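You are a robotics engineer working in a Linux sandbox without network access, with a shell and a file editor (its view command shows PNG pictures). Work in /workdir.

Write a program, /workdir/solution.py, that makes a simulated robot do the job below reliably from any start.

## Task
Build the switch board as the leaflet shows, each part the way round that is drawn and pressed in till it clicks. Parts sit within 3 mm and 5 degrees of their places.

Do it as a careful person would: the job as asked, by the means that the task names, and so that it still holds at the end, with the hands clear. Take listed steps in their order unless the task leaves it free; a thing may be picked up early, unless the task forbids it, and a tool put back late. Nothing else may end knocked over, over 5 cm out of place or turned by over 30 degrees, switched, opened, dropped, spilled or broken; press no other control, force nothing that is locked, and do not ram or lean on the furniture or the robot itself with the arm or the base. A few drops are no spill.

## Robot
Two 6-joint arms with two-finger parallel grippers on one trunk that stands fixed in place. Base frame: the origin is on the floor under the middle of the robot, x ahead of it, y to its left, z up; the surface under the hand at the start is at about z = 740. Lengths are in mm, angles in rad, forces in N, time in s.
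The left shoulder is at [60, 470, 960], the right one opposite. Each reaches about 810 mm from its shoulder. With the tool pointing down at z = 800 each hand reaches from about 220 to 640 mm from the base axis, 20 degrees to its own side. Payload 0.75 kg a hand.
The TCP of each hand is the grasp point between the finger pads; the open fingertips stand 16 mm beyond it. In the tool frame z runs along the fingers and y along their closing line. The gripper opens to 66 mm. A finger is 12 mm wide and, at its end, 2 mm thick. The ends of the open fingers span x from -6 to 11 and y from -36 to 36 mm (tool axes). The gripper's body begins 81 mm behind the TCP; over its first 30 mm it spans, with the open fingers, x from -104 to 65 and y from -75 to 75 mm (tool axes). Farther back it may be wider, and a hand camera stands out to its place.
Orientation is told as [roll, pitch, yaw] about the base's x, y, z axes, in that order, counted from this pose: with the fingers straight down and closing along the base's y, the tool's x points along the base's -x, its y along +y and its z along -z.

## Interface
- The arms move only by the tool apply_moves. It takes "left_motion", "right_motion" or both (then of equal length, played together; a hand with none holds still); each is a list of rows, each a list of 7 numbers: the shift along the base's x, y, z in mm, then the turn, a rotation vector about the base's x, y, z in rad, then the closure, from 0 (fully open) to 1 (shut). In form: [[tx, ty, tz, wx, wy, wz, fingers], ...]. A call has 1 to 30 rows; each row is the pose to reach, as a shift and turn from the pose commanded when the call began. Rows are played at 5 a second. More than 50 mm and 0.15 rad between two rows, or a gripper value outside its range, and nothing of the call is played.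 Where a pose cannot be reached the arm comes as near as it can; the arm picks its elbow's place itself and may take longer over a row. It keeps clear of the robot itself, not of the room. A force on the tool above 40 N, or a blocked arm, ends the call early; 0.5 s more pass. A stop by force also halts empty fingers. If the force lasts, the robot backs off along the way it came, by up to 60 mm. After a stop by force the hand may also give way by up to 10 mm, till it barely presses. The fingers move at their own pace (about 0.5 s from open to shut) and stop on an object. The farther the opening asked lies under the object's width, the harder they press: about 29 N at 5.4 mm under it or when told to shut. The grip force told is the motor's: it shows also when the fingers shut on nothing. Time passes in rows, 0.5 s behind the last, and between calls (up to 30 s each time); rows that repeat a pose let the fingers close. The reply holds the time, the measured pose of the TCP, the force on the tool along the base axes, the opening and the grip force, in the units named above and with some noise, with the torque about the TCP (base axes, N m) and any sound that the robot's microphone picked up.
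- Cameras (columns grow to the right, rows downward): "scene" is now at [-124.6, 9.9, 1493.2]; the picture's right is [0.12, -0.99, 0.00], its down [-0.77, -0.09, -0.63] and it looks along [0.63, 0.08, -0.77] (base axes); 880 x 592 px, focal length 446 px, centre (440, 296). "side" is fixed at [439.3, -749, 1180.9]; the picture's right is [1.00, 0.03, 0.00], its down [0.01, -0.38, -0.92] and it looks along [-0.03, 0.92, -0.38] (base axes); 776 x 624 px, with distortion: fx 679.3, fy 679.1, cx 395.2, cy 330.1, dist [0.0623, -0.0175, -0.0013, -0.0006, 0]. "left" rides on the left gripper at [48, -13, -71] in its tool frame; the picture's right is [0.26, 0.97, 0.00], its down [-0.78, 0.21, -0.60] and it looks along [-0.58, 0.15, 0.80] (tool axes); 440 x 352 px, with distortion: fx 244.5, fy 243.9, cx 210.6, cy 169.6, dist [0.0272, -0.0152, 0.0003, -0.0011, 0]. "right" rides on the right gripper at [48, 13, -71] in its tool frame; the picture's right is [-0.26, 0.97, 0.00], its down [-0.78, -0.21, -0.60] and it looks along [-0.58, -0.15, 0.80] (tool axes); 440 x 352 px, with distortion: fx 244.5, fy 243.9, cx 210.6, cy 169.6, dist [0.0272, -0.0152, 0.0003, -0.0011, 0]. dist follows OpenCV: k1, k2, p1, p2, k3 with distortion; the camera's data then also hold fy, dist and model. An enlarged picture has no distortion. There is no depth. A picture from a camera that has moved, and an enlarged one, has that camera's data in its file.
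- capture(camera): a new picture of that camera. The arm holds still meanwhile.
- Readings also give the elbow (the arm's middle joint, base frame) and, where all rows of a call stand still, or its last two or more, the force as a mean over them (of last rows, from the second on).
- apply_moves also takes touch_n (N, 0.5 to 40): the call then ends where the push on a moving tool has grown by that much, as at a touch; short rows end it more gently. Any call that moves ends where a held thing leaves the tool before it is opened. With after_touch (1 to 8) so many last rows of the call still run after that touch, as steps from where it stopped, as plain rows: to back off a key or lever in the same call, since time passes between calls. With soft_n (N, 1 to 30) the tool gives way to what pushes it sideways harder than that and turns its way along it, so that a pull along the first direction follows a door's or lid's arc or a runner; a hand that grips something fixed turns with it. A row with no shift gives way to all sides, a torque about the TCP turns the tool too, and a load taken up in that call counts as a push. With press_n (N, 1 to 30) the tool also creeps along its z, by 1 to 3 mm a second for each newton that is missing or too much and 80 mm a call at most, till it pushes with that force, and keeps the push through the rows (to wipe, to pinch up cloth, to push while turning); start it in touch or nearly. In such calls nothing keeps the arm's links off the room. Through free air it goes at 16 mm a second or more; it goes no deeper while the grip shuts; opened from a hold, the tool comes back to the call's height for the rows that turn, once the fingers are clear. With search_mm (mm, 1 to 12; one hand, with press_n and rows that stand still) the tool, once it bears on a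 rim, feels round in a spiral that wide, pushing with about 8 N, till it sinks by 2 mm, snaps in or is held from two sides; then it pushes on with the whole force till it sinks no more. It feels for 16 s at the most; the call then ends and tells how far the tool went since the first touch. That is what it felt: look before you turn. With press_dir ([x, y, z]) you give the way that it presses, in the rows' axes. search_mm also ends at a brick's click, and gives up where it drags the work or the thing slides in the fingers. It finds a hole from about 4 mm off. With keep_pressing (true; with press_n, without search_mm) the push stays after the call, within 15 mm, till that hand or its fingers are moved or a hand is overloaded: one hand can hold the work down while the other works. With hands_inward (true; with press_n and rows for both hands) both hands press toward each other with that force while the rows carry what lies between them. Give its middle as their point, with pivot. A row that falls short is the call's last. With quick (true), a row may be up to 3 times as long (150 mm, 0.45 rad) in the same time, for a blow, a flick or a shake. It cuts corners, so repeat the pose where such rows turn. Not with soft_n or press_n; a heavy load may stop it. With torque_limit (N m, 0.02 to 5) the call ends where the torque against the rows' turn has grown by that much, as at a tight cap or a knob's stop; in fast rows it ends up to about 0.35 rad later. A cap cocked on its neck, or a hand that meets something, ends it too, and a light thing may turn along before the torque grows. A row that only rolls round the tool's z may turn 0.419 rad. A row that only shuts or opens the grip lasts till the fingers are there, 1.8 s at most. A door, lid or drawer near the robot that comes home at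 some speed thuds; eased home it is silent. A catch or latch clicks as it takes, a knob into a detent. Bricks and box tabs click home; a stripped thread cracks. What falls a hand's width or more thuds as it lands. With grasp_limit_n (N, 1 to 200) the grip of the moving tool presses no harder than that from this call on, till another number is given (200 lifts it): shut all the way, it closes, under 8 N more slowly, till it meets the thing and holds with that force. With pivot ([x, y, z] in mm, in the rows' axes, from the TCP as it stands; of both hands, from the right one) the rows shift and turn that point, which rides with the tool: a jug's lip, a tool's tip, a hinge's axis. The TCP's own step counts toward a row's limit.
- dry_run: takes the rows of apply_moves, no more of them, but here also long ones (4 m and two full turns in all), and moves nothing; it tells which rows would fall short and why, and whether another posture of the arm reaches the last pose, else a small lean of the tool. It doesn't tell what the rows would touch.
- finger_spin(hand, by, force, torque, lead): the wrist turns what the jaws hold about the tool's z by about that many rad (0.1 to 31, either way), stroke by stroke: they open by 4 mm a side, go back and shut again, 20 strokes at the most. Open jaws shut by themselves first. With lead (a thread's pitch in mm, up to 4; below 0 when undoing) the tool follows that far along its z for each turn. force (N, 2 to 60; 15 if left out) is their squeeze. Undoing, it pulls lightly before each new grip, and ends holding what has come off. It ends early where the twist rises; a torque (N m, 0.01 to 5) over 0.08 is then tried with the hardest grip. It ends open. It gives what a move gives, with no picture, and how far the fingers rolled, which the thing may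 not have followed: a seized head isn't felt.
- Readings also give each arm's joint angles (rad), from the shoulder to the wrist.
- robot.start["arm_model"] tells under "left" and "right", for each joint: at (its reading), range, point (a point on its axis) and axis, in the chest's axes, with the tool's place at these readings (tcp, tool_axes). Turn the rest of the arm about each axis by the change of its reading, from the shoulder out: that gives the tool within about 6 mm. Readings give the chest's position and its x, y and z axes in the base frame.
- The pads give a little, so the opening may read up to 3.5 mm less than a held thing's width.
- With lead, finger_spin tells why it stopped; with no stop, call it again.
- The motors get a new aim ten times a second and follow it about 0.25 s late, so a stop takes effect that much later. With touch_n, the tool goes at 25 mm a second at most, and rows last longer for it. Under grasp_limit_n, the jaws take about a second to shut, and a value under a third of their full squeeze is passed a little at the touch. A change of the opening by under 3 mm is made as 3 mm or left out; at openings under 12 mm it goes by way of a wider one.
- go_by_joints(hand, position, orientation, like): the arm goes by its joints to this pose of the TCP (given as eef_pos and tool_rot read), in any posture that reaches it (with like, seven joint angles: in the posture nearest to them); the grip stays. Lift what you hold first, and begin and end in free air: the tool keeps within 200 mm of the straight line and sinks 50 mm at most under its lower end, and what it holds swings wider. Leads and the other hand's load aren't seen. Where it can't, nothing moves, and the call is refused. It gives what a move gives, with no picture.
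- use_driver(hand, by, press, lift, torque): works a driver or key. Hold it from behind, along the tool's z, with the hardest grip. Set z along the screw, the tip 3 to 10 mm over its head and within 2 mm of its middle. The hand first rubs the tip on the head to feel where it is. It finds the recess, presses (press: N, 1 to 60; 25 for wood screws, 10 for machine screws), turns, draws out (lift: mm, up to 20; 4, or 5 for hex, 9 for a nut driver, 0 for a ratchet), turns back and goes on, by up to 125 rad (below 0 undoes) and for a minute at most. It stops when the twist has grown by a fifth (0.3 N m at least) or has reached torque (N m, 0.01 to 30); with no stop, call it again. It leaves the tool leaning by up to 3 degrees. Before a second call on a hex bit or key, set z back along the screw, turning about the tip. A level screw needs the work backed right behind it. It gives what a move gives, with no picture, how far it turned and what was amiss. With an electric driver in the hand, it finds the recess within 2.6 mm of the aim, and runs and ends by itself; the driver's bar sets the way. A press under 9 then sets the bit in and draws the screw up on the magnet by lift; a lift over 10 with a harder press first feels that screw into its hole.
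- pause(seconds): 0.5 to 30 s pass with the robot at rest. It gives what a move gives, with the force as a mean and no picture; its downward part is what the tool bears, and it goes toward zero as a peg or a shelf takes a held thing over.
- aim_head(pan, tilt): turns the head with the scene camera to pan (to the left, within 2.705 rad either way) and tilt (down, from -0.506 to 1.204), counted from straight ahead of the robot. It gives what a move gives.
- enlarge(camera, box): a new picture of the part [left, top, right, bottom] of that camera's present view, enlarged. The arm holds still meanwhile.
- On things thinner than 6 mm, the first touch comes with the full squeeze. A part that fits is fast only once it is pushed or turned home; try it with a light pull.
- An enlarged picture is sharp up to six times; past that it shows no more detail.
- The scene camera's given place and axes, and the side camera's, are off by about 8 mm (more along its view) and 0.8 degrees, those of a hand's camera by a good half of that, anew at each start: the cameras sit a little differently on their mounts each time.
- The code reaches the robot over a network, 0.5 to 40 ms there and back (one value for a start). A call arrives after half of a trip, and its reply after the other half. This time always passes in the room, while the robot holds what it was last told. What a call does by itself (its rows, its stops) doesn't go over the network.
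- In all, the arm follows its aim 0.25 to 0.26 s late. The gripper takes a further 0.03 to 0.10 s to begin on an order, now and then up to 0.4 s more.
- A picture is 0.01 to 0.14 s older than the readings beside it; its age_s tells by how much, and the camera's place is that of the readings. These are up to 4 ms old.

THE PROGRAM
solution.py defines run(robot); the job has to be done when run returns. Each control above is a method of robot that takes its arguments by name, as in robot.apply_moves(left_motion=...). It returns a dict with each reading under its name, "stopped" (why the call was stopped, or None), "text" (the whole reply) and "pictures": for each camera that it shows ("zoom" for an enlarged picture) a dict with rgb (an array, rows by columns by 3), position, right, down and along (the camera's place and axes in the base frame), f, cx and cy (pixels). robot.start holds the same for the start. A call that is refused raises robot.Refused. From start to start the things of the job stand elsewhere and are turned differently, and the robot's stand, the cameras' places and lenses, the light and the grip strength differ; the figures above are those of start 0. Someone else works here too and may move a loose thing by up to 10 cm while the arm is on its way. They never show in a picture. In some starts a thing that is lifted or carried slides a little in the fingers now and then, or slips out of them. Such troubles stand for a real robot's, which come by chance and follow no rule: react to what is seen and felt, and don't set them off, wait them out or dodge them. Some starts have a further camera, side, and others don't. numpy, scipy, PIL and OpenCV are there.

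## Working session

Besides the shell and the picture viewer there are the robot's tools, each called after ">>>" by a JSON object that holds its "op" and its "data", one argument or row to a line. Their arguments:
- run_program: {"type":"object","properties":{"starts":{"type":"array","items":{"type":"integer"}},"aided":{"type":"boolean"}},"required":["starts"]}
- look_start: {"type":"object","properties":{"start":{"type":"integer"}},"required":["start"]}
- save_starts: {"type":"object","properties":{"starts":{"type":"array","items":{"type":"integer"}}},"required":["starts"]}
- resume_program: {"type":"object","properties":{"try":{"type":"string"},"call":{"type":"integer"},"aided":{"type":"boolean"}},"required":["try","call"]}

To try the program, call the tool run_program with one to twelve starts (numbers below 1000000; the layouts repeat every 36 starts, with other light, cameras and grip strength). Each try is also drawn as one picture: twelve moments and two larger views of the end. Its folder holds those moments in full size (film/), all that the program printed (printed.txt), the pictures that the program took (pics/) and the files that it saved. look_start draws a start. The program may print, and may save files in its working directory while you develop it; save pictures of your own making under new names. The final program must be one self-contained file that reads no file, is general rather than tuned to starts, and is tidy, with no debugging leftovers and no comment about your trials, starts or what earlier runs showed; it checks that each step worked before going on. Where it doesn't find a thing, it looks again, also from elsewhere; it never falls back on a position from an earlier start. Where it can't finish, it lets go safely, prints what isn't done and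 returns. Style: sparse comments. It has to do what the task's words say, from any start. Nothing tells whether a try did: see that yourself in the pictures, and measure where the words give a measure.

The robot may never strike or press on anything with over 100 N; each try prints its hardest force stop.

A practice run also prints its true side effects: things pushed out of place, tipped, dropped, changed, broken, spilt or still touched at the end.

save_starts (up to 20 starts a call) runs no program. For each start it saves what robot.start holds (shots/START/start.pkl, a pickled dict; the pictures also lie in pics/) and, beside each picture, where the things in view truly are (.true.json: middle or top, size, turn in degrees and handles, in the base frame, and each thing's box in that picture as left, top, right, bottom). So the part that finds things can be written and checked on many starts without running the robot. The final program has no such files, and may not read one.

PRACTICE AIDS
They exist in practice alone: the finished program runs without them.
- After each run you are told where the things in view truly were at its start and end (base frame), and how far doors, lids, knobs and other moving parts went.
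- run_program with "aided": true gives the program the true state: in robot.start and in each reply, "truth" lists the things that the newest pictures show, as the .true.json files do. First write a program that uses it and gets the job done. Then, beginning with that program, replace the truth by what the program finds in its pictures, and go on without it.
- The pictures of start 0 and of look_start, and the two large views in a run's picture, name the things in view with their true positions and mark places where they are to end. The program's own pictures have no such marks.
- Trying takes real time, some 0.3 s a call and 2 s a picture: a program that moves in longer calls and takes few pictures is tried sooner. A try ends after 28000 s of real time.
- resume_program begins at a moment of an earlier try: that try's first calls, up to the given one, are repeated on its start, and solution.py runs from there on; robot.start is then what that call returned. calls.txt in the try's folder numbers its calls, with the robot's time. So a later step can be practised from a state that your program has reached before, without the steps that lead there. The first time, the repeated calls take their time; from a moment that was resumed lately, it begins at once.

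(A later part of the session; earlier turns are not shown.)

```bash
cd /workdir && cat src/survey.py src/parts.py
```

```text
from arm import *


# ---------------------------------------------------------------- the bench seen from the head

FAR_LEFT, EXTENT = np.array([900.0, 840.0]), np.array([720.0, 1680.0])
FINE, COARSE = 0.6, 4
GLOSSY = [PAINTS.index(paint) for paint in ('red', 'brass', 'grey', 'steel')]


def grow(image, radius):
    disc_kernel = cv2.getStructuringElement(cv2.MORPH_ELLIPSE, (2 * radius + 1,) * 2)
    return cv2.dilate(np.uint8(image) if image.dtype == bool else image, disc_kernel)


def tone(rgb):
    """Log brightness and two colour axes."""
    level = rgb.mean(-1) + 25
    return np.stack([np.log(level), (rgb[..., 0] - rgb[..., 2]) / level / 1.41,
                     (2 * rgb[..., 1] - rgb[..., 0] - rgb[..., 2]) / level / 2.45], -1)


def likeness(seen, expected, shade=0.3, tint=0.045):
    spread = tint + 0.3 * np.maximum(norm(expected[..., 1:]) - 0.12, 0)
    miss = seen - expected
    return np.exp(-0.5 * ((miss[..., 0] / shade) ** 2 + (norm(miss[..., 1:]) / spread) ** 2) ** 2 / 4)


def stitch(tiles):
    """Joins pictures from one place into that of a camera that looks straight down."""
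    eye = np.array(tiles[0]['position'])
    size = (EXTENT[::-1] / FINE).round().astype(int)
    cy, cx = (FAR_LEFT - eye[:2]) / FINE
    picture = dict(f=(eye[2] - BENCH_Z) / FINE, cx=cx, cy=cy, right=-Y, down=-X, along=-Z, position=eye)
    total = np.zeros((4, size[1], size[0]), np.float32)
    for tile in map(View, tiles):
        corners = np.array([(0, 0), (1, 0), (1, 1), (0, 1)]) * tile.size
        rays = tile.rays(corners)
        there = np.array([cx, cy]) - 0.5 + picture['f'] * rays[:, 1::-1] / rays[:, 2:]
        warp = cv2.getPerspectiveTransform(np.float32(corners), np.float32(there))
        weight = np.outer(*(np.clip(np.minimum(np.arange(n), np.arange(n)[::-1]), 0, 30) for n in tile.size[::-1]))
        for layer, values in zip(total, [*cv2.split(tile.rgb), 1]):
            layer += cv2.warpPerspective(np.float32(values * weight), warp, size)
    total[:3] /= np.maximum(total[3], 1e-3)
    return dict(picture, rgb=np.dstack([np.uint8(layer + 0.5) for layer in total[:3]]))


class Overview(View):
    """The whole bench in one picture."""

    def __init__(self, tiles, correction):
        super().__init__(stitch(tiles), blur=0.3)
        self.T = correction @ self.told
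        small = cv2.resize(self.rgb, None, fx=1 / COARSE, fy=1 / COARSE, interpolation=cv2.INTER_AREA)
        seen = tone(small)
        middle = small[len(small) // 3:, small.shape[1] // 4:-small.shape[1] // 4].reshape(-1, 3)
        middle = middle[middle.any(1)]
        green = tone(middle)[:, 2]
        usual = local = np.median(middle[green >= np.percentile(green, 70)], axis=0)
        for shade in (0.5, 0.3, 0.3, 0.25):
            weight = likeness(seen, tone(np.minimum(local, 255)), shade) ** 2
            level, weight = (cv2.GaussianBlur(x, (0, 0), 20) + 0.002 for x in (small[..., 0] / usual[0] * weight, weight))
            local = usual * (level / weight)[..., None]
        self.bare = likeness(seen, tone(np.minimum(local, 255)), 0.6) > 0.4
        wide = cv2.morphologyEx(np.uint8(self.bare), cv2.MORPH_OPEN, np.ones((9, 9)))
        if not wide.any():
            raise Setback('the bench is not in sight')
        self.bench = cv2.fillConvexPoly(wide, cv2.convexHull(cv2.findNonZero(wide)), 1) > 0
        for _ in range(3):
            weight = (self.bench * likeness(seen, tone(np.minimum(local, 255)), 0.25) ** 2)[..., None]
            blurred = cv2.GaussianBlur(np.dstack([small * weight, weight]), (0, 0), 16)
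            local = (blurred[..., :3] + 0.002 * usual) / (blurred[..., 3:] + 0.002)
        self.bare = self.bench & (likeness(seen, tone(local), 0.6) > 0.4)
        self.light = local / COLOURS[0]
        self.like = np.array([self.resembles(seen, k, COLOURS[k] * self.light, (0.65, 1)) for k in range(len(PAINTS))])
        self.small = small

    @staticmethod
    def resembles(seen, paint, lit, shades=(1,)):
        """Likeness to a paint, which may be in shade or in glare."""
        glare = np.where(np.isin(paint, GLOSSY), 0.8, 0.15)[..., None]
        variants = [lit * shade for shade in shades] + [lit + share * glare * (245 - lit) for share in (0.5, 1)]
        trust = [1] * len(shades) + [0.8, 0.6]
        return np.max([w * likeness(seen, tone(np.float32(np.minimum(v, 250))), tint=0.06) for w, v in zip(trust, variants)], 0)

    def ground(self, pixels, z):
        rays = self.rays(np.atleast_2d(pixels))
        return self.T[:3, 3] + rays * ((z - self.T[2, 3]) / rays[:, 2:])

    def covered(self, things, margin):
        """The coarse pixels that these things cover."""
        cover = np.zeros(self.bare.shape, np.uint8)
        for shape, T in things:
            for solid in shape.solids:
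                outline = cv2.convexHull(np.int32(16 * ((self.project(apply(T, solid)) + 0.5) / COARSE - 0.5)))
                cv2.fillConvexPoly(cover, outline, 1, shift=4)
        return grow(cover, margin) > 0

    def unexplained(self, things):
        """The coarse pixels that do not show these things."""
        v, u = np.nonzero(self.covered(things, 1))
        paint = cast(things, self.T[:3, 3], self.rays((np.c_[u, v] + 0.5) * COARSE - 0.5))[1]
        explained = np.float32(self.covered([(s, T) for s, T in things if s.radius < 60 and T[2, 3] < BATTEN_Z], 1))
        explained[v, u] += (paint == 0) | (self.like[paint, v, u] > 0.2)
        return cv2.blur(np.minimum(explained, 1), (5, 5)) < 0.6

    def guesses(self, shape, stances, where, count):
        """The poses, among the stances shifted over the marked pixels, whose colours match best."""
        step = max(1, int(shape.radius / 40))
        spots = np.argwhere(where[::step, ::step])[:, ::-1] * step
        cells = (spots // (40 + 40 * step)) @ (1, 100)
        line = np.arange(-1.3 * shape.radius, 1.3 * shape.radius, max(2.4, shape.radius / 14)) / (FINE * COARSE)
        offsets = np.stack(np.meshgrid(line, line), -1).reshape(-1, 2).round().astype(int)
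        best, choice = np.zeros(len(spots)), np.zeros(len(spots), int)

        def standing(stance, spot):
            middle = apply(stance, shape.middle)
            return pose(self.ground((spot + 0.5) * COARSE - 0.5, middle[2])[0] - middle) @ stance

        for cell in np.unique(cells):
            members = np.flatnonzero(cells == cell)
            centre = spots[members].mean(0)
            rays = self.rays((centre + offsets + 0.5) * COARSE - 0.5)
            index = np.clip(offsets[:, None] + spots[members], 0, self.size // COARSE - 1) @ (1, where.shape[1])
            scores = []
            for stance in stances:
                paint = cast([(shape, standing(stance, centre))], self.T[:3, 3], rays)[1]
                used = grow((paint > 0).reshape(len(line), -1), 1).ravel() > 0
                share = np.float32(np.unique(paint[used])[:, None] == paint[used])
                area = share.sum(1)
                match = share @ self.like.take(paint[used, None] * where.size + index[used]) / area[:, None]
                scores.append(np.exp(np.average(np.log(match + 0.1), 0, area / np.sqrt(area + 30))))
            best[members], choice[members] = np.max(scores, 0), np.argmax(scores, 0)
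        while count and len(best) and best.max() > 0.25:
            k, count = best.argmax(), count - 1
            yield standing(stances[choice[k]], spots[k])
            best[norm(spots - spots[k]) * FINE * COARSE < 0.6 * shape.radius] = 0

    def colour_match(self, shape, T, others):
        """How well each paint of a thing shows where it should, from 0 to 1."""
        corners = self.project(apply(T, shape.corners))
        step = max(2, int(shape.radius / 30))
        u, v = np.meshgrid(*(np.arange(int(a), int(b), step) for a, b in zip(corners.min(0), corners.max(0))))
        pixels = np.c_[u.ravel(), v.ravel()]
        pixels = pixels[self.shows(pixels)]
        _, paint, normal, owner = cast([(shape, T)] + others, self.T[:3, 3], self.rays(pixels))
        (u, v), paint, normal = pixels[owner == 0].T, paint[owner == 0], normal[owner == 0]
        lit = shaded(paint, normal) * self.light[v // COARSE, u // COARSE]
        weight = np.bincount(paint)[paint] ** -0.7
        return weight @ self.resembles(tone(self.rgb[v, u]), paint, lit) / (weight.sum() + 1e-9)

    def examine(self, kind, T, sigma, others, start=None):
        """The part as it best fits near a pose, with the quality of that fit."""
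        thing = Thing(kind, T)
        reaches, spacing = ((20, 12, 6, 3, 2), 8) if thing.large else ((8, 4, 2), 3)
        fit = Fit([self], [(thing.shape, np.eye(4))], T, sigma, others, start, reaches, spacing)
        thing.T, thing.quality = fit.T, fit.score * self.colour_match(thing.shape, fit.T, others) * min(1, fit.count / 50)
        if kind in TELLTALES and thing.quality > 0.1:
            thing.quality *= 0.87 + 0.2 * telltale_score(self, kind, fit.T, others)
        return thing

    def identify(self, kinds, T, sigma, others):
        """Examines a rough pose of the first kind, then the look-alikes of what is found there."""
        thing = self.examine(kinds[0], T, sigma, others)
        if thing.quality < 0.4 and not thing.large:
            pivot = pose(apply(T, thing.shape.middle))
            starts = [pivot @ flat(0, 0, 0, a) @ inv(pivot) @ T for a in (-0.6, -0.3, 0.3, 0.6)]
            thing = best_of([thing] + [self.examine(kinds[0], T, sigma, others, start) for start in starts])
            thing = self.examine(kinds[0], T, sigma, others, thing.T)
        if thing.quality < 0.14:
            return [thing]
        return [self.examine(kind, T @ turn, sigma, others, thing.T @ turn) for kind in kinds for turn in look_alikes(kind)]

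    def detect(self, kinds, stances, sigma, where, others, settle):
        """Finds as many parts of each kind as the list names."""
        streams = {kind: self.guesses(SHAPES[kind], stances[kind], where, 30) for kind in dict.fromkeys(kinds)}
        sites, chosen = [], []

        def site_at(point, quality):
            return next((s for s in sites if best_of(s).quality > quality and best_of(s).distance(point) < 4), None)

        for patience, (kind, stream) in itertools.product(range(5), streams.items()):
            lacking = kinds.count(kind) - sum(t.kind == kind and t.quality > 0.3 - 0.03 * patience for t in chosen)
            family = [kind] + [k for k in streams if k != kind and any({k, kind} <= f for f in FAMILIES)]
            fresh = (T for T in stream if not site_at(apply(T, SHAPES[kind].middle), 0.42))
            for T in itertools.islice(fresh, lacking and lacking + 2):
                found = self.identify(family, settle(SHAPES[kind], T), sigma, others)
                if best_of(found).quality > 0.14:
                    site = site_at(best_of(found).middle, 0)
                    site.extend(found) if site else sites.append(found)
            options = [[best_of([t for t in site if t.kind == k] + [Thing(k, None)]) for site in sites] for k in kinds]
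            pairs = linear_sum_assignment([[t.quality ** 2 for t in row] for row in options], maximize=True)
            chosen = [options[i][k] for i, k in zip(*pairs) if options[i][k].quality > 0.14]
        return chosen


def best_of(things):
    return max(things, key=lambda thing: thing.quality)
from track import *


# ---------------------------------------------------------------- the kit
# Axes of every part as it sits in the board: x to the back, y to the left, z up.

def ring(paint, length, width, hole_length, hole_width, z0, z1, x=0.0, y=0.0):
    ends = [block(paint, (length - hole_length) / 2, width, z0, z1, x + s * (length + hole_length) / 4, y)
            for s in (-1, 1)]
    sides = [block(paint, length, (width - hole_width) / 2, z0, z1, x, y + s * (width + hole_width) / 4)
             for s in (-1, 1)]
    return ends + sides


def body(width):
    return block('black', 39.2, width, 1, 17.7)


def module(paint, slots=1):
    return [block(paint, 44.45, PITCH * slots - 0.7, 17.45, 28.45, rounding=0.75), body(PITCH * slots - 4.3)]


def rocker(paint):
    profile = ((0, 27), (0, 29.4), (19.95, 32), (20.55, 27))
    return module(paint) + [Solid(paint, np.array([(s * x, y, z) for x, z in profile for y in (-9, 9)])) for s in (-1, 1)]


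def link(paint):
    screws = [disc('grey', 5, 21, 22.8, 0, 8.5 * k) for k in range(-2, 3)]
    return [block(paint, 14, 50, -0.2, 14.9, rounding=1.2), block('brass', 8.8, 43.8, 14.9, 21, rounding=0.3)] + screws


def regulator():
    dots = [disc('mark', 2.4, 27, 28.6, 18.5 * np.cos(a), 18.5 * np.sin(a), sides=6) for a in np.arange(8) * np.pi / 4]
    return module('white', 2) + dots + [disc('grey', 6, 28, 34.5), disc('grey', 6, 34.5, 38.5, top=2.6)]


def grid_frame():
    solids = ring('steel', 166, 204, 129.8, 176.2, -4, 0)
    solids += [block('steel', 50.2, 204, -4, 0), block('grey', 11.4, 119.5, 0, 11.7)]
    for x, ribs in ((ROW, (2, 1, -1, -2, -3)), (-ROW, (3, 2, 1, -1, -2, -3))):
        solids += [block('steel', 41, 3.8, -4, 0, x, k * PITCH) for k in ribs]
    return solids


def back_box():
    solids = ring('wood', 166, 204, 152.3, 190.3, 9.6, 51.7) + [block('wood', 166, 204, 5, 9.6), block('pine', 194, 232, 0, 5)]
    for paint, y in (('blue', 45), ('green', -45)):
        solids += ring(paint, 21.3, 57.4, 15, 51, 9.6, 16.4, 0, y)
    for sx, sy in itertools.product((-1, 1), repeat=2):
        solids += [block('pine', 44, 13, 5, 21, sx * 74.5, sy * 109), block('pine', 13, 44, 5, 21, sx * 90, sy * 93.5)]
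    return solids


ROW, PITCH = 45.0, 22.5
PIN_HOLES = [disc('mark', 8.5, 27, 28.6, 11.1)] + [disc('mark', 6.2, 27, 28.6, -8.9, y) for y in (-9.5, 9.5)]
SHAPES = {
    'box': Shape(*back_box()),
    'frame': Shape(*grid_frame()),
    'cover': Shape(*ring('beige', 174, 212, 136.1, 181.4, -7, 0), *ring('beige', 43.9, 190, 13.9, 121.7, -7, 0)),
    'neutral link': Shape(*link('blue')),
    'earth link': Shape(*link('green')),
    'outlet': Shape(*module('white', 2), *PIN_HOLES),
    'regulator': Shape(*regulator()),
    'switch': Shape(*rocker('white')),
    'bell push': Shape(*rocker('beige'), disc('blue', 12, 28, 31.5)),
    'neon': Shape(*module('white'), block('red', 27.9, 13.8, 27, 29.9, rounding=0.4)),
    'aerial outlet': Shape(*module('grey'), disc('brass', 9.55, 28, 32.9), disc('mark', 6, 32, 33.7)),
    'fuse base': Shape(*ring('slate', 44.45, 21.8, 26.4, 10.4, 17.45, 28.5), body(18.2)),
    'fuse carrier': Shape(block('orange', 32, 14, 7.35, 19.3, rounding=1.5), block('grey', 25.9, 9.8, 0.7, 8)),
    'knob': Shape(disc('knob', 29.35, 0, 13.7, sides=24, top=28.6), disc('mark', 7, -0.1, 1)),
}
TELLTALES = {
    'outlet': SHAPES['outlet'].tracing(*PIN_HOLES),
    'regulator': SHAPES['regulator'].tracing(body(40.7)),
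    'frame': SHAPES['frame'].tracing(block('steel', 41, 3.8, -4, 0, -ROW, -3 * PITCH)),
}
FAMILIES = [{'outlet', 'regulator'}, {'switch', 'neon', 'aerial outlet', 'bell push'}]


class Thing:
    def __init__(self, kind, T):
        self.kind, self.shape, self.T = kind, SHAPES[kind], T
        self.large, self.quality = self.shape.radius > 60, 0.0

    @property
    def middle(self):
        return apply(self.T, self.shape.middle)

    @property
    def upright(self):
        """Whether it stands on the bench the way up that it sits in the board."""
        return tilt_of(self.T) < 0.1 and self.T[2, 3] < (BATTEN_Z + 10 if self.large else BENCH_Z + 3)

    def distance(self, point):
        return self.shape.distance(apply(inv(self.T), [point]))[0]


def solids_of(things, but=()):
    return [(thing.shape, thing.T) for thing in things if thing not in but]


def look_alikes(kind):
    """Turns of a part that only small details tell apart."""
    quarters = {'outlet': (0, 1, 2, 3), 'regulator': (0, 1), 'frame': (0, 2)}.get(kind, (0,))
    return [flat(0, 0, 0, k * np.pi / 2) for k in quarters]


def telltale_score(view, kind, T, others):
    """How well the details show that tell a part's way round."""
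    marks = [(TELLTALES[kind], np.eye(4))]
    return Fit([view], marks, T, np.repeat([0.02, 0.0002], 3), others, reaches=(3,), spacing=2).score


def symmetries(kind):
    count = {'outlet': 1, 'frame': 1, 'knob': 24}.get(kind, 2)
    return [flat(0, 0, 0, k * 2 * np.pi / count) for k in range(count)]


class Step:
    """A place in the board. Entry and release are the heights over it at which the part engages and is let go."""

    def __init__(self, stage, kind, x, y, z, entry, release):
        self.stage, self.kind, self.place, self.entry, self.release = stage, kind, flat(x, y, z), entry, release
        self.thing, self.tries, self.failed_grips, self.presses = None, 0, (), ()


FRAME_Z = 55.7


def slot(stage, kind, row, column):
    return Step(stage, kind, row * ROW, column * PITCH, FRAME_Z - 17.4, 17.4, 12)


BACK, FRONT = 1, -1
STEPS = [
    Step(2, 'neutral link', 0, 45, 9.6, 6.8, 2), Step(2, 'earth link', 0, -45, 9.6, 6.8, 2),
    Step(3, 'frame', 0, 0, FRAME_Z, 7, 2),
    slot(4, 'outlet', BACK, 0), slot(4, 'outlet', BACK, 3), slot(4, 'regulator', FRONT, 0),
    slot(5, 'switch', BACK, 1.5), slot(5, 'switch', BACK, -1.5), slot(5, 'switch', FRONT, 2.5),
    slot(5, 'switch', FRONT, 3.5), slot(5, 'switch', FRONT, -1.5), slot(5, 'switch', FRONT, -3.5),
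    slot(6, 'fuse base', BACK, -2.5), slot(6, 'neon', BACK, -3.5),
    slot(6, 'aerial outlet', FRONT, -2.5), slot(6, 'bell push', FRONT, 1.5),
    Step(7, 'fuse carrier', ROW, -2.5 * PITCH, FRAME_Z + 3.7, 7.3, 3), Step(7, 'knob', -ROW, 0, FRAME_Z + 11.2, 8, 3),
    Step(8, 'cover', 0, 0, FRAME_Z + 7, 11.7, 12),
]


# ---------------------------------------------------------------- the gripper

TIP, CAMERA = np.array([3.4, 0.0, 16.2]), np.array([48.0, 0.0, -71.0])


def finger(side, length, opening=0.0):
    return Solid('black', np.array([TIP + (x, side * (opening / 2 + y), -d) for d in (0, length)
                                    for x in (5.05 + 0.199 * d, -5.05 - 0.35 * d) for y in (0.098 * d, 1.42 + 0.454 * d)]))


FINGERS = {side: Shape(finger(side, 70)) for side in (-1, 1)}


def fingers(tool, opening):
    return [(shape, tool @ pose(side * opening / 2 * Y)) for side, shape in FINGERS.items()]


def finger_points(opening):
    depths = np.r_[0:24:3, 24:70:7]
    return np.array([TIP + (x, side * (opening / 2 + y), -d) for side in (-1, 1) for d in depths
                     for x in (5.05 + 0.199 * d, 0, -5.05 - 0.35 * d) for y in (0.098 * d, 1.42 + 0.454 * d)])


def lattice(low, high):
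    return np.array(list(itertools.product(*(np.linspace(a, b, int((b - a) / 17) + 2) for a, b in zip(low, high)))))


HAND_POINTS = np.vstack([lattice(low, high) for low, high in (
    ((-27, -75, -100), (15, 75, -83)), ((30, -21, -80), (54, 21, -66)), ((50, -21, -92), (65, 21, -79)),
    ((-105, -26, -110), (-60, 26, -94)), ((-117, -26, -130), (-102, 26, -114)), ((-30, -33, -230), (30, 33, -180)))])


def hand(tip, heading, tilt):
    """Tool pose with the fingertips at a point, pointing down but for a tilt toward the heading."""
    return flat(*tip, heading) @ pose(turn=(np.pi - tilt) * Y) @ pose(-TIP)
```

```bash
cd /workdir && cat src/geom.py src/kin.py src/arm.py
```

```text
import collections
import copy
import functools
import itertools

import cv2
import numpy as np
from scipy.optimize import linear_sum_assignment
from scipy.spatial import ConvexHull
from scipy.spatial.transform import Rotation

BENCH_Z = 740.0
BATTEN_Z = BENCH_Z + 14
X, Y, Z = np.eye(3)


# ---------------------------------------------------------------- poses

def pose(shift=(0, 0, 0), turn=(0, 0, 0)):
    T = np.eye(4)
    T[:3, :3] = cv2.Rodrigues(np.array(turn, float))[0]
    T[:3, 3] = shift
    return T


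def flat(x, y, z, yaw=0.0):
    return pose((x, y, z), (0, 0, yaw))


def raised(T, height):
    return pose(height * Z) @ T


def inv(T):
    out = np.eye(4)
    out[:3, :3] = T[:3, :3].T
    out[:3, 3] = -T[:3, :3].T @ T[:3, 3]
    return out


def apply(T, points):
    return np.asarray(points, float) @ T[:3, :3].T + T[:3, 3]


def rotvec(T):
    return Rotation.from_matrix(T[:3, :3]).as_rotvec()


def twist(T):
    return np.r_[T[:3, 3], rotvec(T)]


def yaw_of(T):
    return np.arctan2(T[1, 0] - T[0, 1], T[0, 0] + T[1, 1])


def tilt_of(T):
    return np.arccos(np.clip(T[2, 2], -1, 1))


def wrap(angle, period=2 * np.pi):
    return (angle + period / 2) % period - period / 2


def norm(v):
    return np.linalg.norm(v, axis=-1)


def unit(v):
    return v / np.maximum(norm(v), 1e-9)[..., None]
from parts import *


# ---------------------------------------------------------------- arm kinematics

SIDES = {'left': -1, 'right': 1}
UPPER_ARM, FOREARM, HAND = np.array([59.55, 0, 300]), 300.0, 199.8
Q_LOW = np.array([-3.05, -1.81, 0.26, -3.05, -1.83, -3.05])
Q_HIGH = np.array([3.05, 1.2217, 3.10, 3.05, 2.19, 3.05])


def shoulder(side):
    return np.array([60.0, -470.0 * SIDES[side], 960.0])


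def chain(side, q):
    """Tool pose, and a point and the axis of each joint."""
    s = SIDES[side]
    T, points, axes = np.eye(4), [], []
    for offset, axis, angle in zip((shoulder(side), 0 * Z, UPPER_ARM, FOREARM * Z, 0 * Z, 0 * Z),
                                   (s * Z, Y, Y, s * Z, Y, s * Z), q):
        T = T @ pose(offset, axis * angle)
        points.append(T[:3, 3])
        axes.append(T[:3, :3] @ axis)
    return T @ pose(HAND * Z), np.array(points), np.array(axes)


def forward(side, q):
    return chain(side, q)[0]


def jacobian(side, q, point=(0, 0, 0)):
    T, points, axes = chain(side, q)
    return np.c_[np.cross(axes, apply(T, point) - points), axes].T


def inverse(side, T, lift_limit):
    """Joint angles for tool poses, and the spare reach of the wrist in mm."""
    s = SIDES[side]
    x, y, high = np.moveaxis(T[..., :3, 3] - HAND * T[..., :3, 2] - shoulder(side), -1, 0)
    heading, out = np.arctan2(y, x), np.hypot(x, y)
    upper, bend = norm(UPPER_ARM), np.arctan2(UPPER_ARM[0], UPPER_ARM[2])
    elbow_out, elbow_high = upper * np.sin(lift_limit + bend), upper * np.cos(lift_limit + bend)
    limit = np.where(high > 2 * elbow_high, np.sqrt(np.maximum((upper + FOREARM) ** 2 - high ** 2, 1)),
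                     elbow_out + np.sqrt(np.maximum(FOREARM ** 2 - (high - elbow_high) ** 2, 1)))
    spare, out = limit - out, np.minimum(out, limit - 0.5)
    span = np.clip(np.hypot(out, high), 10, upper + FOREARM - 0.01)
    lift = np.arctan2(out, high) - np.arccos((upper ** 2 + span ** 2 - FOREARM ** 2) / (2 * upper * span)) - bend
    elbow = np.arccos((span ** 2 - upper ** 2 - FOREARM ** 2) / (2 * upper * FOREARM)) + bend
    h, pitch = heading[..., None], (lift + elbow)[..., None]
    outward = np.cos(h) * T[..., 0, :3] + np.sin(h) * T[..., 1, :3]
    a = np.cos(pitch) * outward - np.sin(pitch) * T[..., 2, :3]
    b = np.cos(h) * T[..., 1, :3] - np.sin(h) * T[..., 0, :3]
    c = np.sin(pitch) * outward + np.cos(pitch) * T[..., 2, :3]
    return np.stack([s * heading, lift, elbow, s * np.arctan2(b[..., 2], a[..., 2]),
                     np.arccos(np.clip(c[..., 2], -1, 1)), s * np.arctan2(c[..., 1], -c[..., 0])], -1), spare
from kin import *


# ---------------------------------------------------------------- one arm

DOWN = pose(turn=np.pi * Y)
JOINT_STIFFNESS = np.array([43, 265, 227, 78, 37, 10.4]) * 1000.0
JOINT_SAG = np.array([23.3, 6.07, 2.58, 12.5, 26.2, 96]) / 1e6
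JOINT_SLACK = np.array([2.5, 11, 5, 2.2, 4, 2.5]) / 1000
HAND_WEIGHT, ELBOW_WEIGHT = 5.8, 3.3
SHIFTS = np.mgrid[-5:5.1:0.25, -5:5.1:0.25, -9:1.1:0.25].reshape(3, -1).T
LEANS = sorted(np.mgrid[-17:18, -7:8, :1].reshape(3, -1).T / 70, key=lambda turn: norm(turn * (1, 1.5, 0)))
LEANS = np.array([pose(turn=turn) for turn in LEANS])
FIRST_DOUBT = np.diag(np.repeat([0.035, 0.035, 12, 0.015, 1, 0.008], 3) ** 2)


class Setback(Exception):
    """A step did not work out and has to be tried afresh."""


class Listener:
    """Passes calls on to the robot, and counts the parts that were heard to click in and not to pop out again."""

    def __init__(self, robot):
        self.robot, self.start, self.clicks = robot, robot.start, 0

    def call(self, control, **arguments):
        try:
            reply = getattr(self.robot, control)(**arguments)
        except self.robot.Refused as refusal:
            raise Setback(f'{control} was refused: {refusal}')
        for line in reply['text'].splitlines():
            if line.startswith('heard'):
                self.clicks += line.count('snap') - line.count('pop')
                print('   ', line)  # DEV
        CLOCK[0] = reply.get('time_s', CLOCK[0])  # DEV
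        return reply


def gap(goal, T, point=(0, 0, 0)):
    """Shift of a point and turn, both along the base axes, that take T to goal."""
    return np.r_[apply(goal, point) - apply(T, point), rotvec(goal @ inv(T))]


def between(A, B, share):
    T = pose(turn=share * rotvec(B @ inv(A))) @ A
    T[:3, 3] = A[:3, 3] + share * (B - A)[:3, 3]
    return T


class Arm:
    """Moves one arm in true poses: learns its calibration errors and takes up the slack in its joints."""

    def __init__(self, robot, side):
        self.robot, self.side = robot, side
        self.errors, self.doubt, self.parked = np.zeros(18), FIRST_DOUBT, False
        self.read(robot.start)
        self.anchor()
        self.closure = 1 - min(self.opening, 66) / 66
        self.camera = View(robot.start['pictures'][side])
        self.told_mount = inv(forward(side, self.q)) @ self.camera.told
        self.mount, self.mount_score = self.told_mount, 0.3

    def read(self, reply):
        self.q = np.delete(reply[self.side + '_joint angles'], 2)
        T = pose(reply[self.side + '_eef_pos'], Rotation.from_euler('xyz', reply[self.side + '_tool_rot']).as_rotvec())
        self.sharpen(T @ DOWN)
        self.opening = reply[self.side + '_opening']
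        self.force = np.array(reply[self.side + '_contact_force'])

    def sharpen(self, T):
        """Refines the rounded joint readings with a reading of the tool's pose."""
        scale = np.repeat([0.15, 0.0007], 3)
        A = np.vstack([jacobian(self.side, self.q) / scale[:, None], np.eye(6) / 0.0015])
        miss = np.r_[gap(T, forward(self.side, self.q)) / scale, np.zeros(6)]
        self.q = self.q + np.linalg.lstsq(A, miss, rcond=None)[0]

    def tool_at(self, q):
        e = self.errors
        foot = pose(shoulder(self.side))
        return foot @ pose(e[6:9], e[9:12]) @ inv(foot) @ forward(self.side, q + e[:6]) @ pose(e[12:15], e[15:])

    def solve(self, T):
        """Joint readings for true tool poses, and the spare reach."""
        e = self.errors
        foot = pose(shoulder(self.side))
        local = foot @ inv(pose(e[6:9], e[9:12])) @ inv(foot) @ T @ inv(pose(e[12:15], e[15:]))
        q, spare = inverse(self.side, local, Q_HIGH[1] + e[1])
        return q - e[:6], spare

    def solve_near(self, T, like):
        q = self.solve(T)[0] + self.errors[:6]
        postures = [posture - self.errors[:6] for posture in (q, np.r_[q[:3], q[3] + np.pi, -q[4], q[5] + np.pi])]
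        return like + min((wrap(posture - like) for posture in postures), key=lambda change: np.abs(change).sum())

    @property
    def tool(self):
        return self.tool_at(self.q)

    def sensitivity(self):
        T, base = self.tool, np.eye(6)
        base[:3, 3:] = np.cross(np.eye(3), T[:3, 3] - shoulder(self.side)).T
        return np.c_[jacobian(self.side, self.q + self.errors[:6]), base, np.kron(np.eye(2), T[:3, :3])]

    def learn(self, true_tool, cov):
        """Updates the joint, base and tool errors from one measured pose of the tool."""
        prior = self.errors
        for _ in range(3):
            H = self.sensitivity()
            gain = self.doubt @ H.T @ np.linalg.inv(H @ self.doubt @ H.T + cov + np.diag(np.repeat([0.6, 0.003], 3) ** 2))
            self.errors = prior + gain @ (gap(true_tool, self.tool) + H @ (self.errors - prior))
        self.doubt = self.doubt - gain @ H @ self.doubt + 2e-4 * FIRST_DOUBT

    def give(self, q):
        """How far the joints sag under the arm's weight, and how far friction keeps them behind their aim."""
        torque = -HAND_WEIGHT * jacobian(self.side, q, -145 * Z)[2]
        torque[1] += ELBOW_WEIGHT * (UPPER_ARM[0] * np.cos(q[1]) + UPPER_ARM[2] * np.sin(q[1]))
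        slack = JOINT_SLACK.copy()
        slack[1] += 1e-6 * abs(torque[1])
        return torque * JOINT_SAG, slack

    def anchor(self):
        self.aim, self.way = self.q - self.give(self.q)[0], np.zeros(6)

    def follow(self, path, opening=None, force=(0, 0, 0), free=True, **options):
        """Plays a list of joint targets, each led by sag and slack and by the spring of the given force."""
        if opening is not None:
            self.closure = float(np.clip(1 - opening / 66, 0, 1))
        aims, before = [], self.q
        for q in path:
            moving = np.abs(q - before) > 0.001
            self.way, before = np.where(moving, np.sign(q - before), self.way), np.where(moving, q, before)
            sag, slack = self.give(q)
            spring = np.array(force, float) @ jacobian(self.side, q, TIP)[:3] / JOINT_STIFFNESS
            aims.append(np.clip(q - sag + self.way * slack + spring, Q_LOW, Q_HIGH))
        rows = []
        for a, b in zip([self.aim] + aims, aims):
            for count in itertools.count(int(np.abs(b - a).max() / 0.25) + 1):
                line = np.linspace(a, b, count + 1)
                poses = [forward(self.side, q) for q in line]
                steps = np.array([gap(B, A) for A, B in zip(poses, poses[1:])])
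                if norm(steps[:, :3]).max() < 45 and norm(steps[:, 3:]).max() < 0.145:
                    break
            rows += list(line[1:])
        last = norm(steps[-1, :3]) + 200 * norm(steps[-1, 3:])
        rows += rows[-1:] * (4 if last > 12 else 2 if last > 2 else 1)
        start = self.q
        for k in range(0, len(rows), 30):
            origin = forward(self.side, self.aim)
            self.aim = rows[k:k + 30][-1]
            self.play([gap(forward(self.side, q), origin) for q in rows[k:k + 30]], **options)
        LOG.append(dict(side=self.side, goal=path[-1], aim=self.aim, way=self.way, q=self.q, start=start, free=free, tool=self.tool, force=self.force, push=force, tag=TAG[0]))  # DEV
        if free:
            self.correct_aim(start)

    def correct_aim(self, start):
        """Corrects the reckoned aim of the motors by where the joints came to rest in free air."""
        sag, slack = self.give(self.q)
        lead = self.aim + sag - self.q
        moved = (self.q - start) * self.way > 0.002
        self.aim = self.aim + 0.6 * (np.where(moved, np.sign(self.way) * slack, np.clip(lead, -slack, slack)) - lead)

    def play(self, rows, **options):
        motion = [[*map(float, row), self.closure] for row in rows]
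        reply = self.robot.call('apply_moves', **{self.side + '_motion': motion}, **options)
        self.read(reply)
        if reply['stopped'] or 'out of reach' in reply['text']:
            self.anchor()
            print(reply['text'][:300], self.q, TAG[0])  # DEV
            raise Setback(reply['stopped'] or 'a pose was out of reach')

    def line(self, start, goal, step=30.0):
        """Joint targets on the straight way from the given joint angles to a tool pose."""
        A = self.tool_at(start)
        miss = gap(goal, A)
        count = int(max(norm(miss[:3]) / step, norm(miss[3:]) / 0.12)) + 1
        path = [start]
        for k in range(count):
            path.append(self.solve_near(between(A, goal, (k + 1) / count), path[-1]))
        return path[1:]

    def move(self, goal, step=30.0, **options):
        self.follow(self.line(self.q, goal, step), **options)

    def lift(self, height, step=8.0):
        self.move(raised(self.tool, height), step)

    def within_reach(self, goal, pivot):
        """Leans a tool pose about a point by as little as brings it within reach."""
        leaning = pose(pivot) @ LEANS @ pose(-pivot) @ goal
        reached = self.solve(leaning)[1] > 2.5
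        if not reached.any():
            raise Setback('the place is out of reach with this grip')
        return leaning[reached.argmax()]

    def shift(self, point, wanted, free):
        """Moves a point of the tool by a few mm. Turns are too coarse for that, and so is turning the shoulder back."""
        start, (sag, slack) = self.q, self.give(self.q)
        per_mm = np.linalg.pinv(jacobian(self.side, self.aim))[:, :3]
        lead = self.aim + sag - start + SHIFTS @ per_mm.T
        miss = wanted - (lead - np.clip(lead, -slack, slack)) @ jacobian(self.side, start + self.errors[:6], point)[:3].T
        best = np.argmin(miss ** 2 @ (1, 1, 0.5) + SHIFTS ** 2 @ (0.02, 0.02, 0) - 1000 * np.minimum(lead[:, 1], 0))
        self.aim, self.way = self.aim + per_mm @ SHIFTS[best], np.clip(lead[best] / slack, -1, 1)
        before = apply(self.tool, point)  # DEV
        self.play([np.r_[SHIFTS[best], 0, 0, 0]] * 2)
        LOG.append(dict(side=self.side, shift=SHIFTS[best], wanted=wanted, expected=wanted - miss[best], got=apply(self.tool, point) - before, lead=lead[best].copy(), aim=self.aim, q=self.q, start=start, free=free, tool=self.tool, force=self.force, tag=TAG[0]))  # DEV
        if free:
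            self.correct_aim(start)

    def sink(self, point, goal, rim):
        """Lowers a point of the tool to a place step by step, and tells whether it got there.

        From the height of the rim on, it expects a touch and gives way to the sides."""
        stalls, at = 0, apply(self.tool, point)
        while stalls < 2 and at[2] > goal[2] + 0.6:
            wanted = (goal - at) * (at[2] > rim - 1)
            wanted[2] = -min(np.clip((at[2] - rim) / 2.5, 1.8, 4), at[2] - goal[2] + 0.3)
            self.shift(point, wanted, at[2] + wanted[2] > rim + 2)
            before, at = at, apply(self.tool, point)
            stalls = stalls + 1 if before[2] - at[2] < 0.4 else 0
            if TAG[0] == 'insert': print('   sink', (at - (*goal[:2], rim)).round(1))  # DEV
        return at[2] < goal[2] + 1.2

    def push(self, over, force):
        """Bears down with a force on the vertical through a pose, leading against the wrist's pull toward the shoulder."""
        outward = unit((over[:3, 3] - shoulder(self.side)) * (1, 1, 0))
        target = pose(0.17 * max(force - 4, 0) * outward) @ raised(over, gap(self.tool, over, TIP)[2] - 0.7)
        self.follow([self.solve_near(target, self.q)], force=-force * Z, free=False)

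    def grip(self, opening, **options):
        self.closure = float(np.clip(1 - opening / 66, 0, 1))
        self.play(np.zeros((2, 6)), **options)

    def look(self, things=(), margin=5):
        """A picture of the hand camera's whole view, or enlarged on some things."""
        size = self.camera.size
        half = middle = size / 2
        if things:
            self.camera.T = self.tool @ self.mount
            points = np.vstack([apply(T, lattice(shape.low - margin, shape.high + margin)) for shape, T in things])
            pixels = np.clip(self.camera.project(points), 0, size)
            half = max((np.ptp(pixels, axis=0) / size).max(), 0.2) * size / 2
            middle = np.clip((pixels.min(0) + pixels.max(0)) / 2, half, size - half)
        box = np.r_[middle - half, middle + half].tolist()
        view = View(self.robot.call('enlarge', camera=self.side, box=box)['pictures']['zoom'])
        view.rgb *= np.clip(200 / np.percentile(view.rgb[::4, ::4], 98), 1, 1.7)
        self.sharpen(view.told @ inv(self.told_mount))
        view.T = self.tool @ self.mount
        mask(view, fingers(self.tool, self.opening), 2)
        LOG.append(dict(side=self.side, pic=1, T=view.T, tool=self.tool, q=self.q, opening=self.opening, tag=TAG[0], time=CLOCK[0]))  # DEV
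        return view

    def calibrate_camera(self):
        """Finds the true mount of the hand camera from the outline of the open fingers."""
        view = self.look()
        view.hidden[:] = 0
        whole, ends = ([finger(side, length, self.opening) for side in (-1, 1)] for length in (70, 36))
        tool, shape = flat(0, 0, 1000) @ DOWN, Shape(*whole).tracing(*ends)
        view.T = tool @ self.told_mount
        fit = max((search(view, [(shape, np.eye(4))], pose(depth * view.T[:3, 2]) @ tool, np.repeat([8, 0.006], 3), 55)
                   for depth in (-16, -8, 0, 8, 16)), key=lambda f: f.score)
        print('camera', self.side, round(fit.score, 2))  # DEV
        if fit.score > self.mount_score:
            self.mount, self.mount_score = inv(fit.T) @ view.T, fit.score

    def locate(self, things, held=()):
        """Takes a picture, and learns from the known things in it where the hand truly is."""
        view = self.look()
        mask(view, fingers(self.tool, self.opening) + list(held))
        H, pivot = self.sensitivity(), pose(self.tool[:3, 3])
        for doubt, least in ((self.doubt, 0.3), (self.doubt + 0.1 * FIRST_DOUBT, 0.45)):
            spread = H @ doubt @ H.T + np.diag(np.repeat([1.5, 0.007], 3) ** 2)
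            sigma = 1.5 * np.sqrt(np.diag(spread))
            reach = np.clip(2.5 * norm(sigma[:3]), 10, 80)
            fit = search(view, placed(inv(pivot), things), pivot, sigma, reach, count=2 + int(reach / 10))
            seen = pivot @ inv(fit.T) @ self.tool
            miss = gap(seen, self.tool)
            print('locate', self.side, round(fit.score, 2), fit.count, round(reach), miss[:3].round(1), np.degrees(miss[3:]).round(1))  # DEV
            if fit.score > least and fit.count > 60 and miss @ np.linalg.solve(spread + 4 * fit.cov, miss) < 30:
                self.doubt = doubt
                self.learn(seen, 4 * fit.cov)
                break
        view.T = self.tool @ self.mount
        mask(view, fingers(self.tool, self.opening), 2)
        LOG[-1]['after'] = self.tool  # DEV
        return view


LOG, TAG, CLOCK = [], [None], [0]  # DEV
def dump(): import pickle; pickle.dump(LOG, open('log.pkl', 'wb'))  # DEV
```

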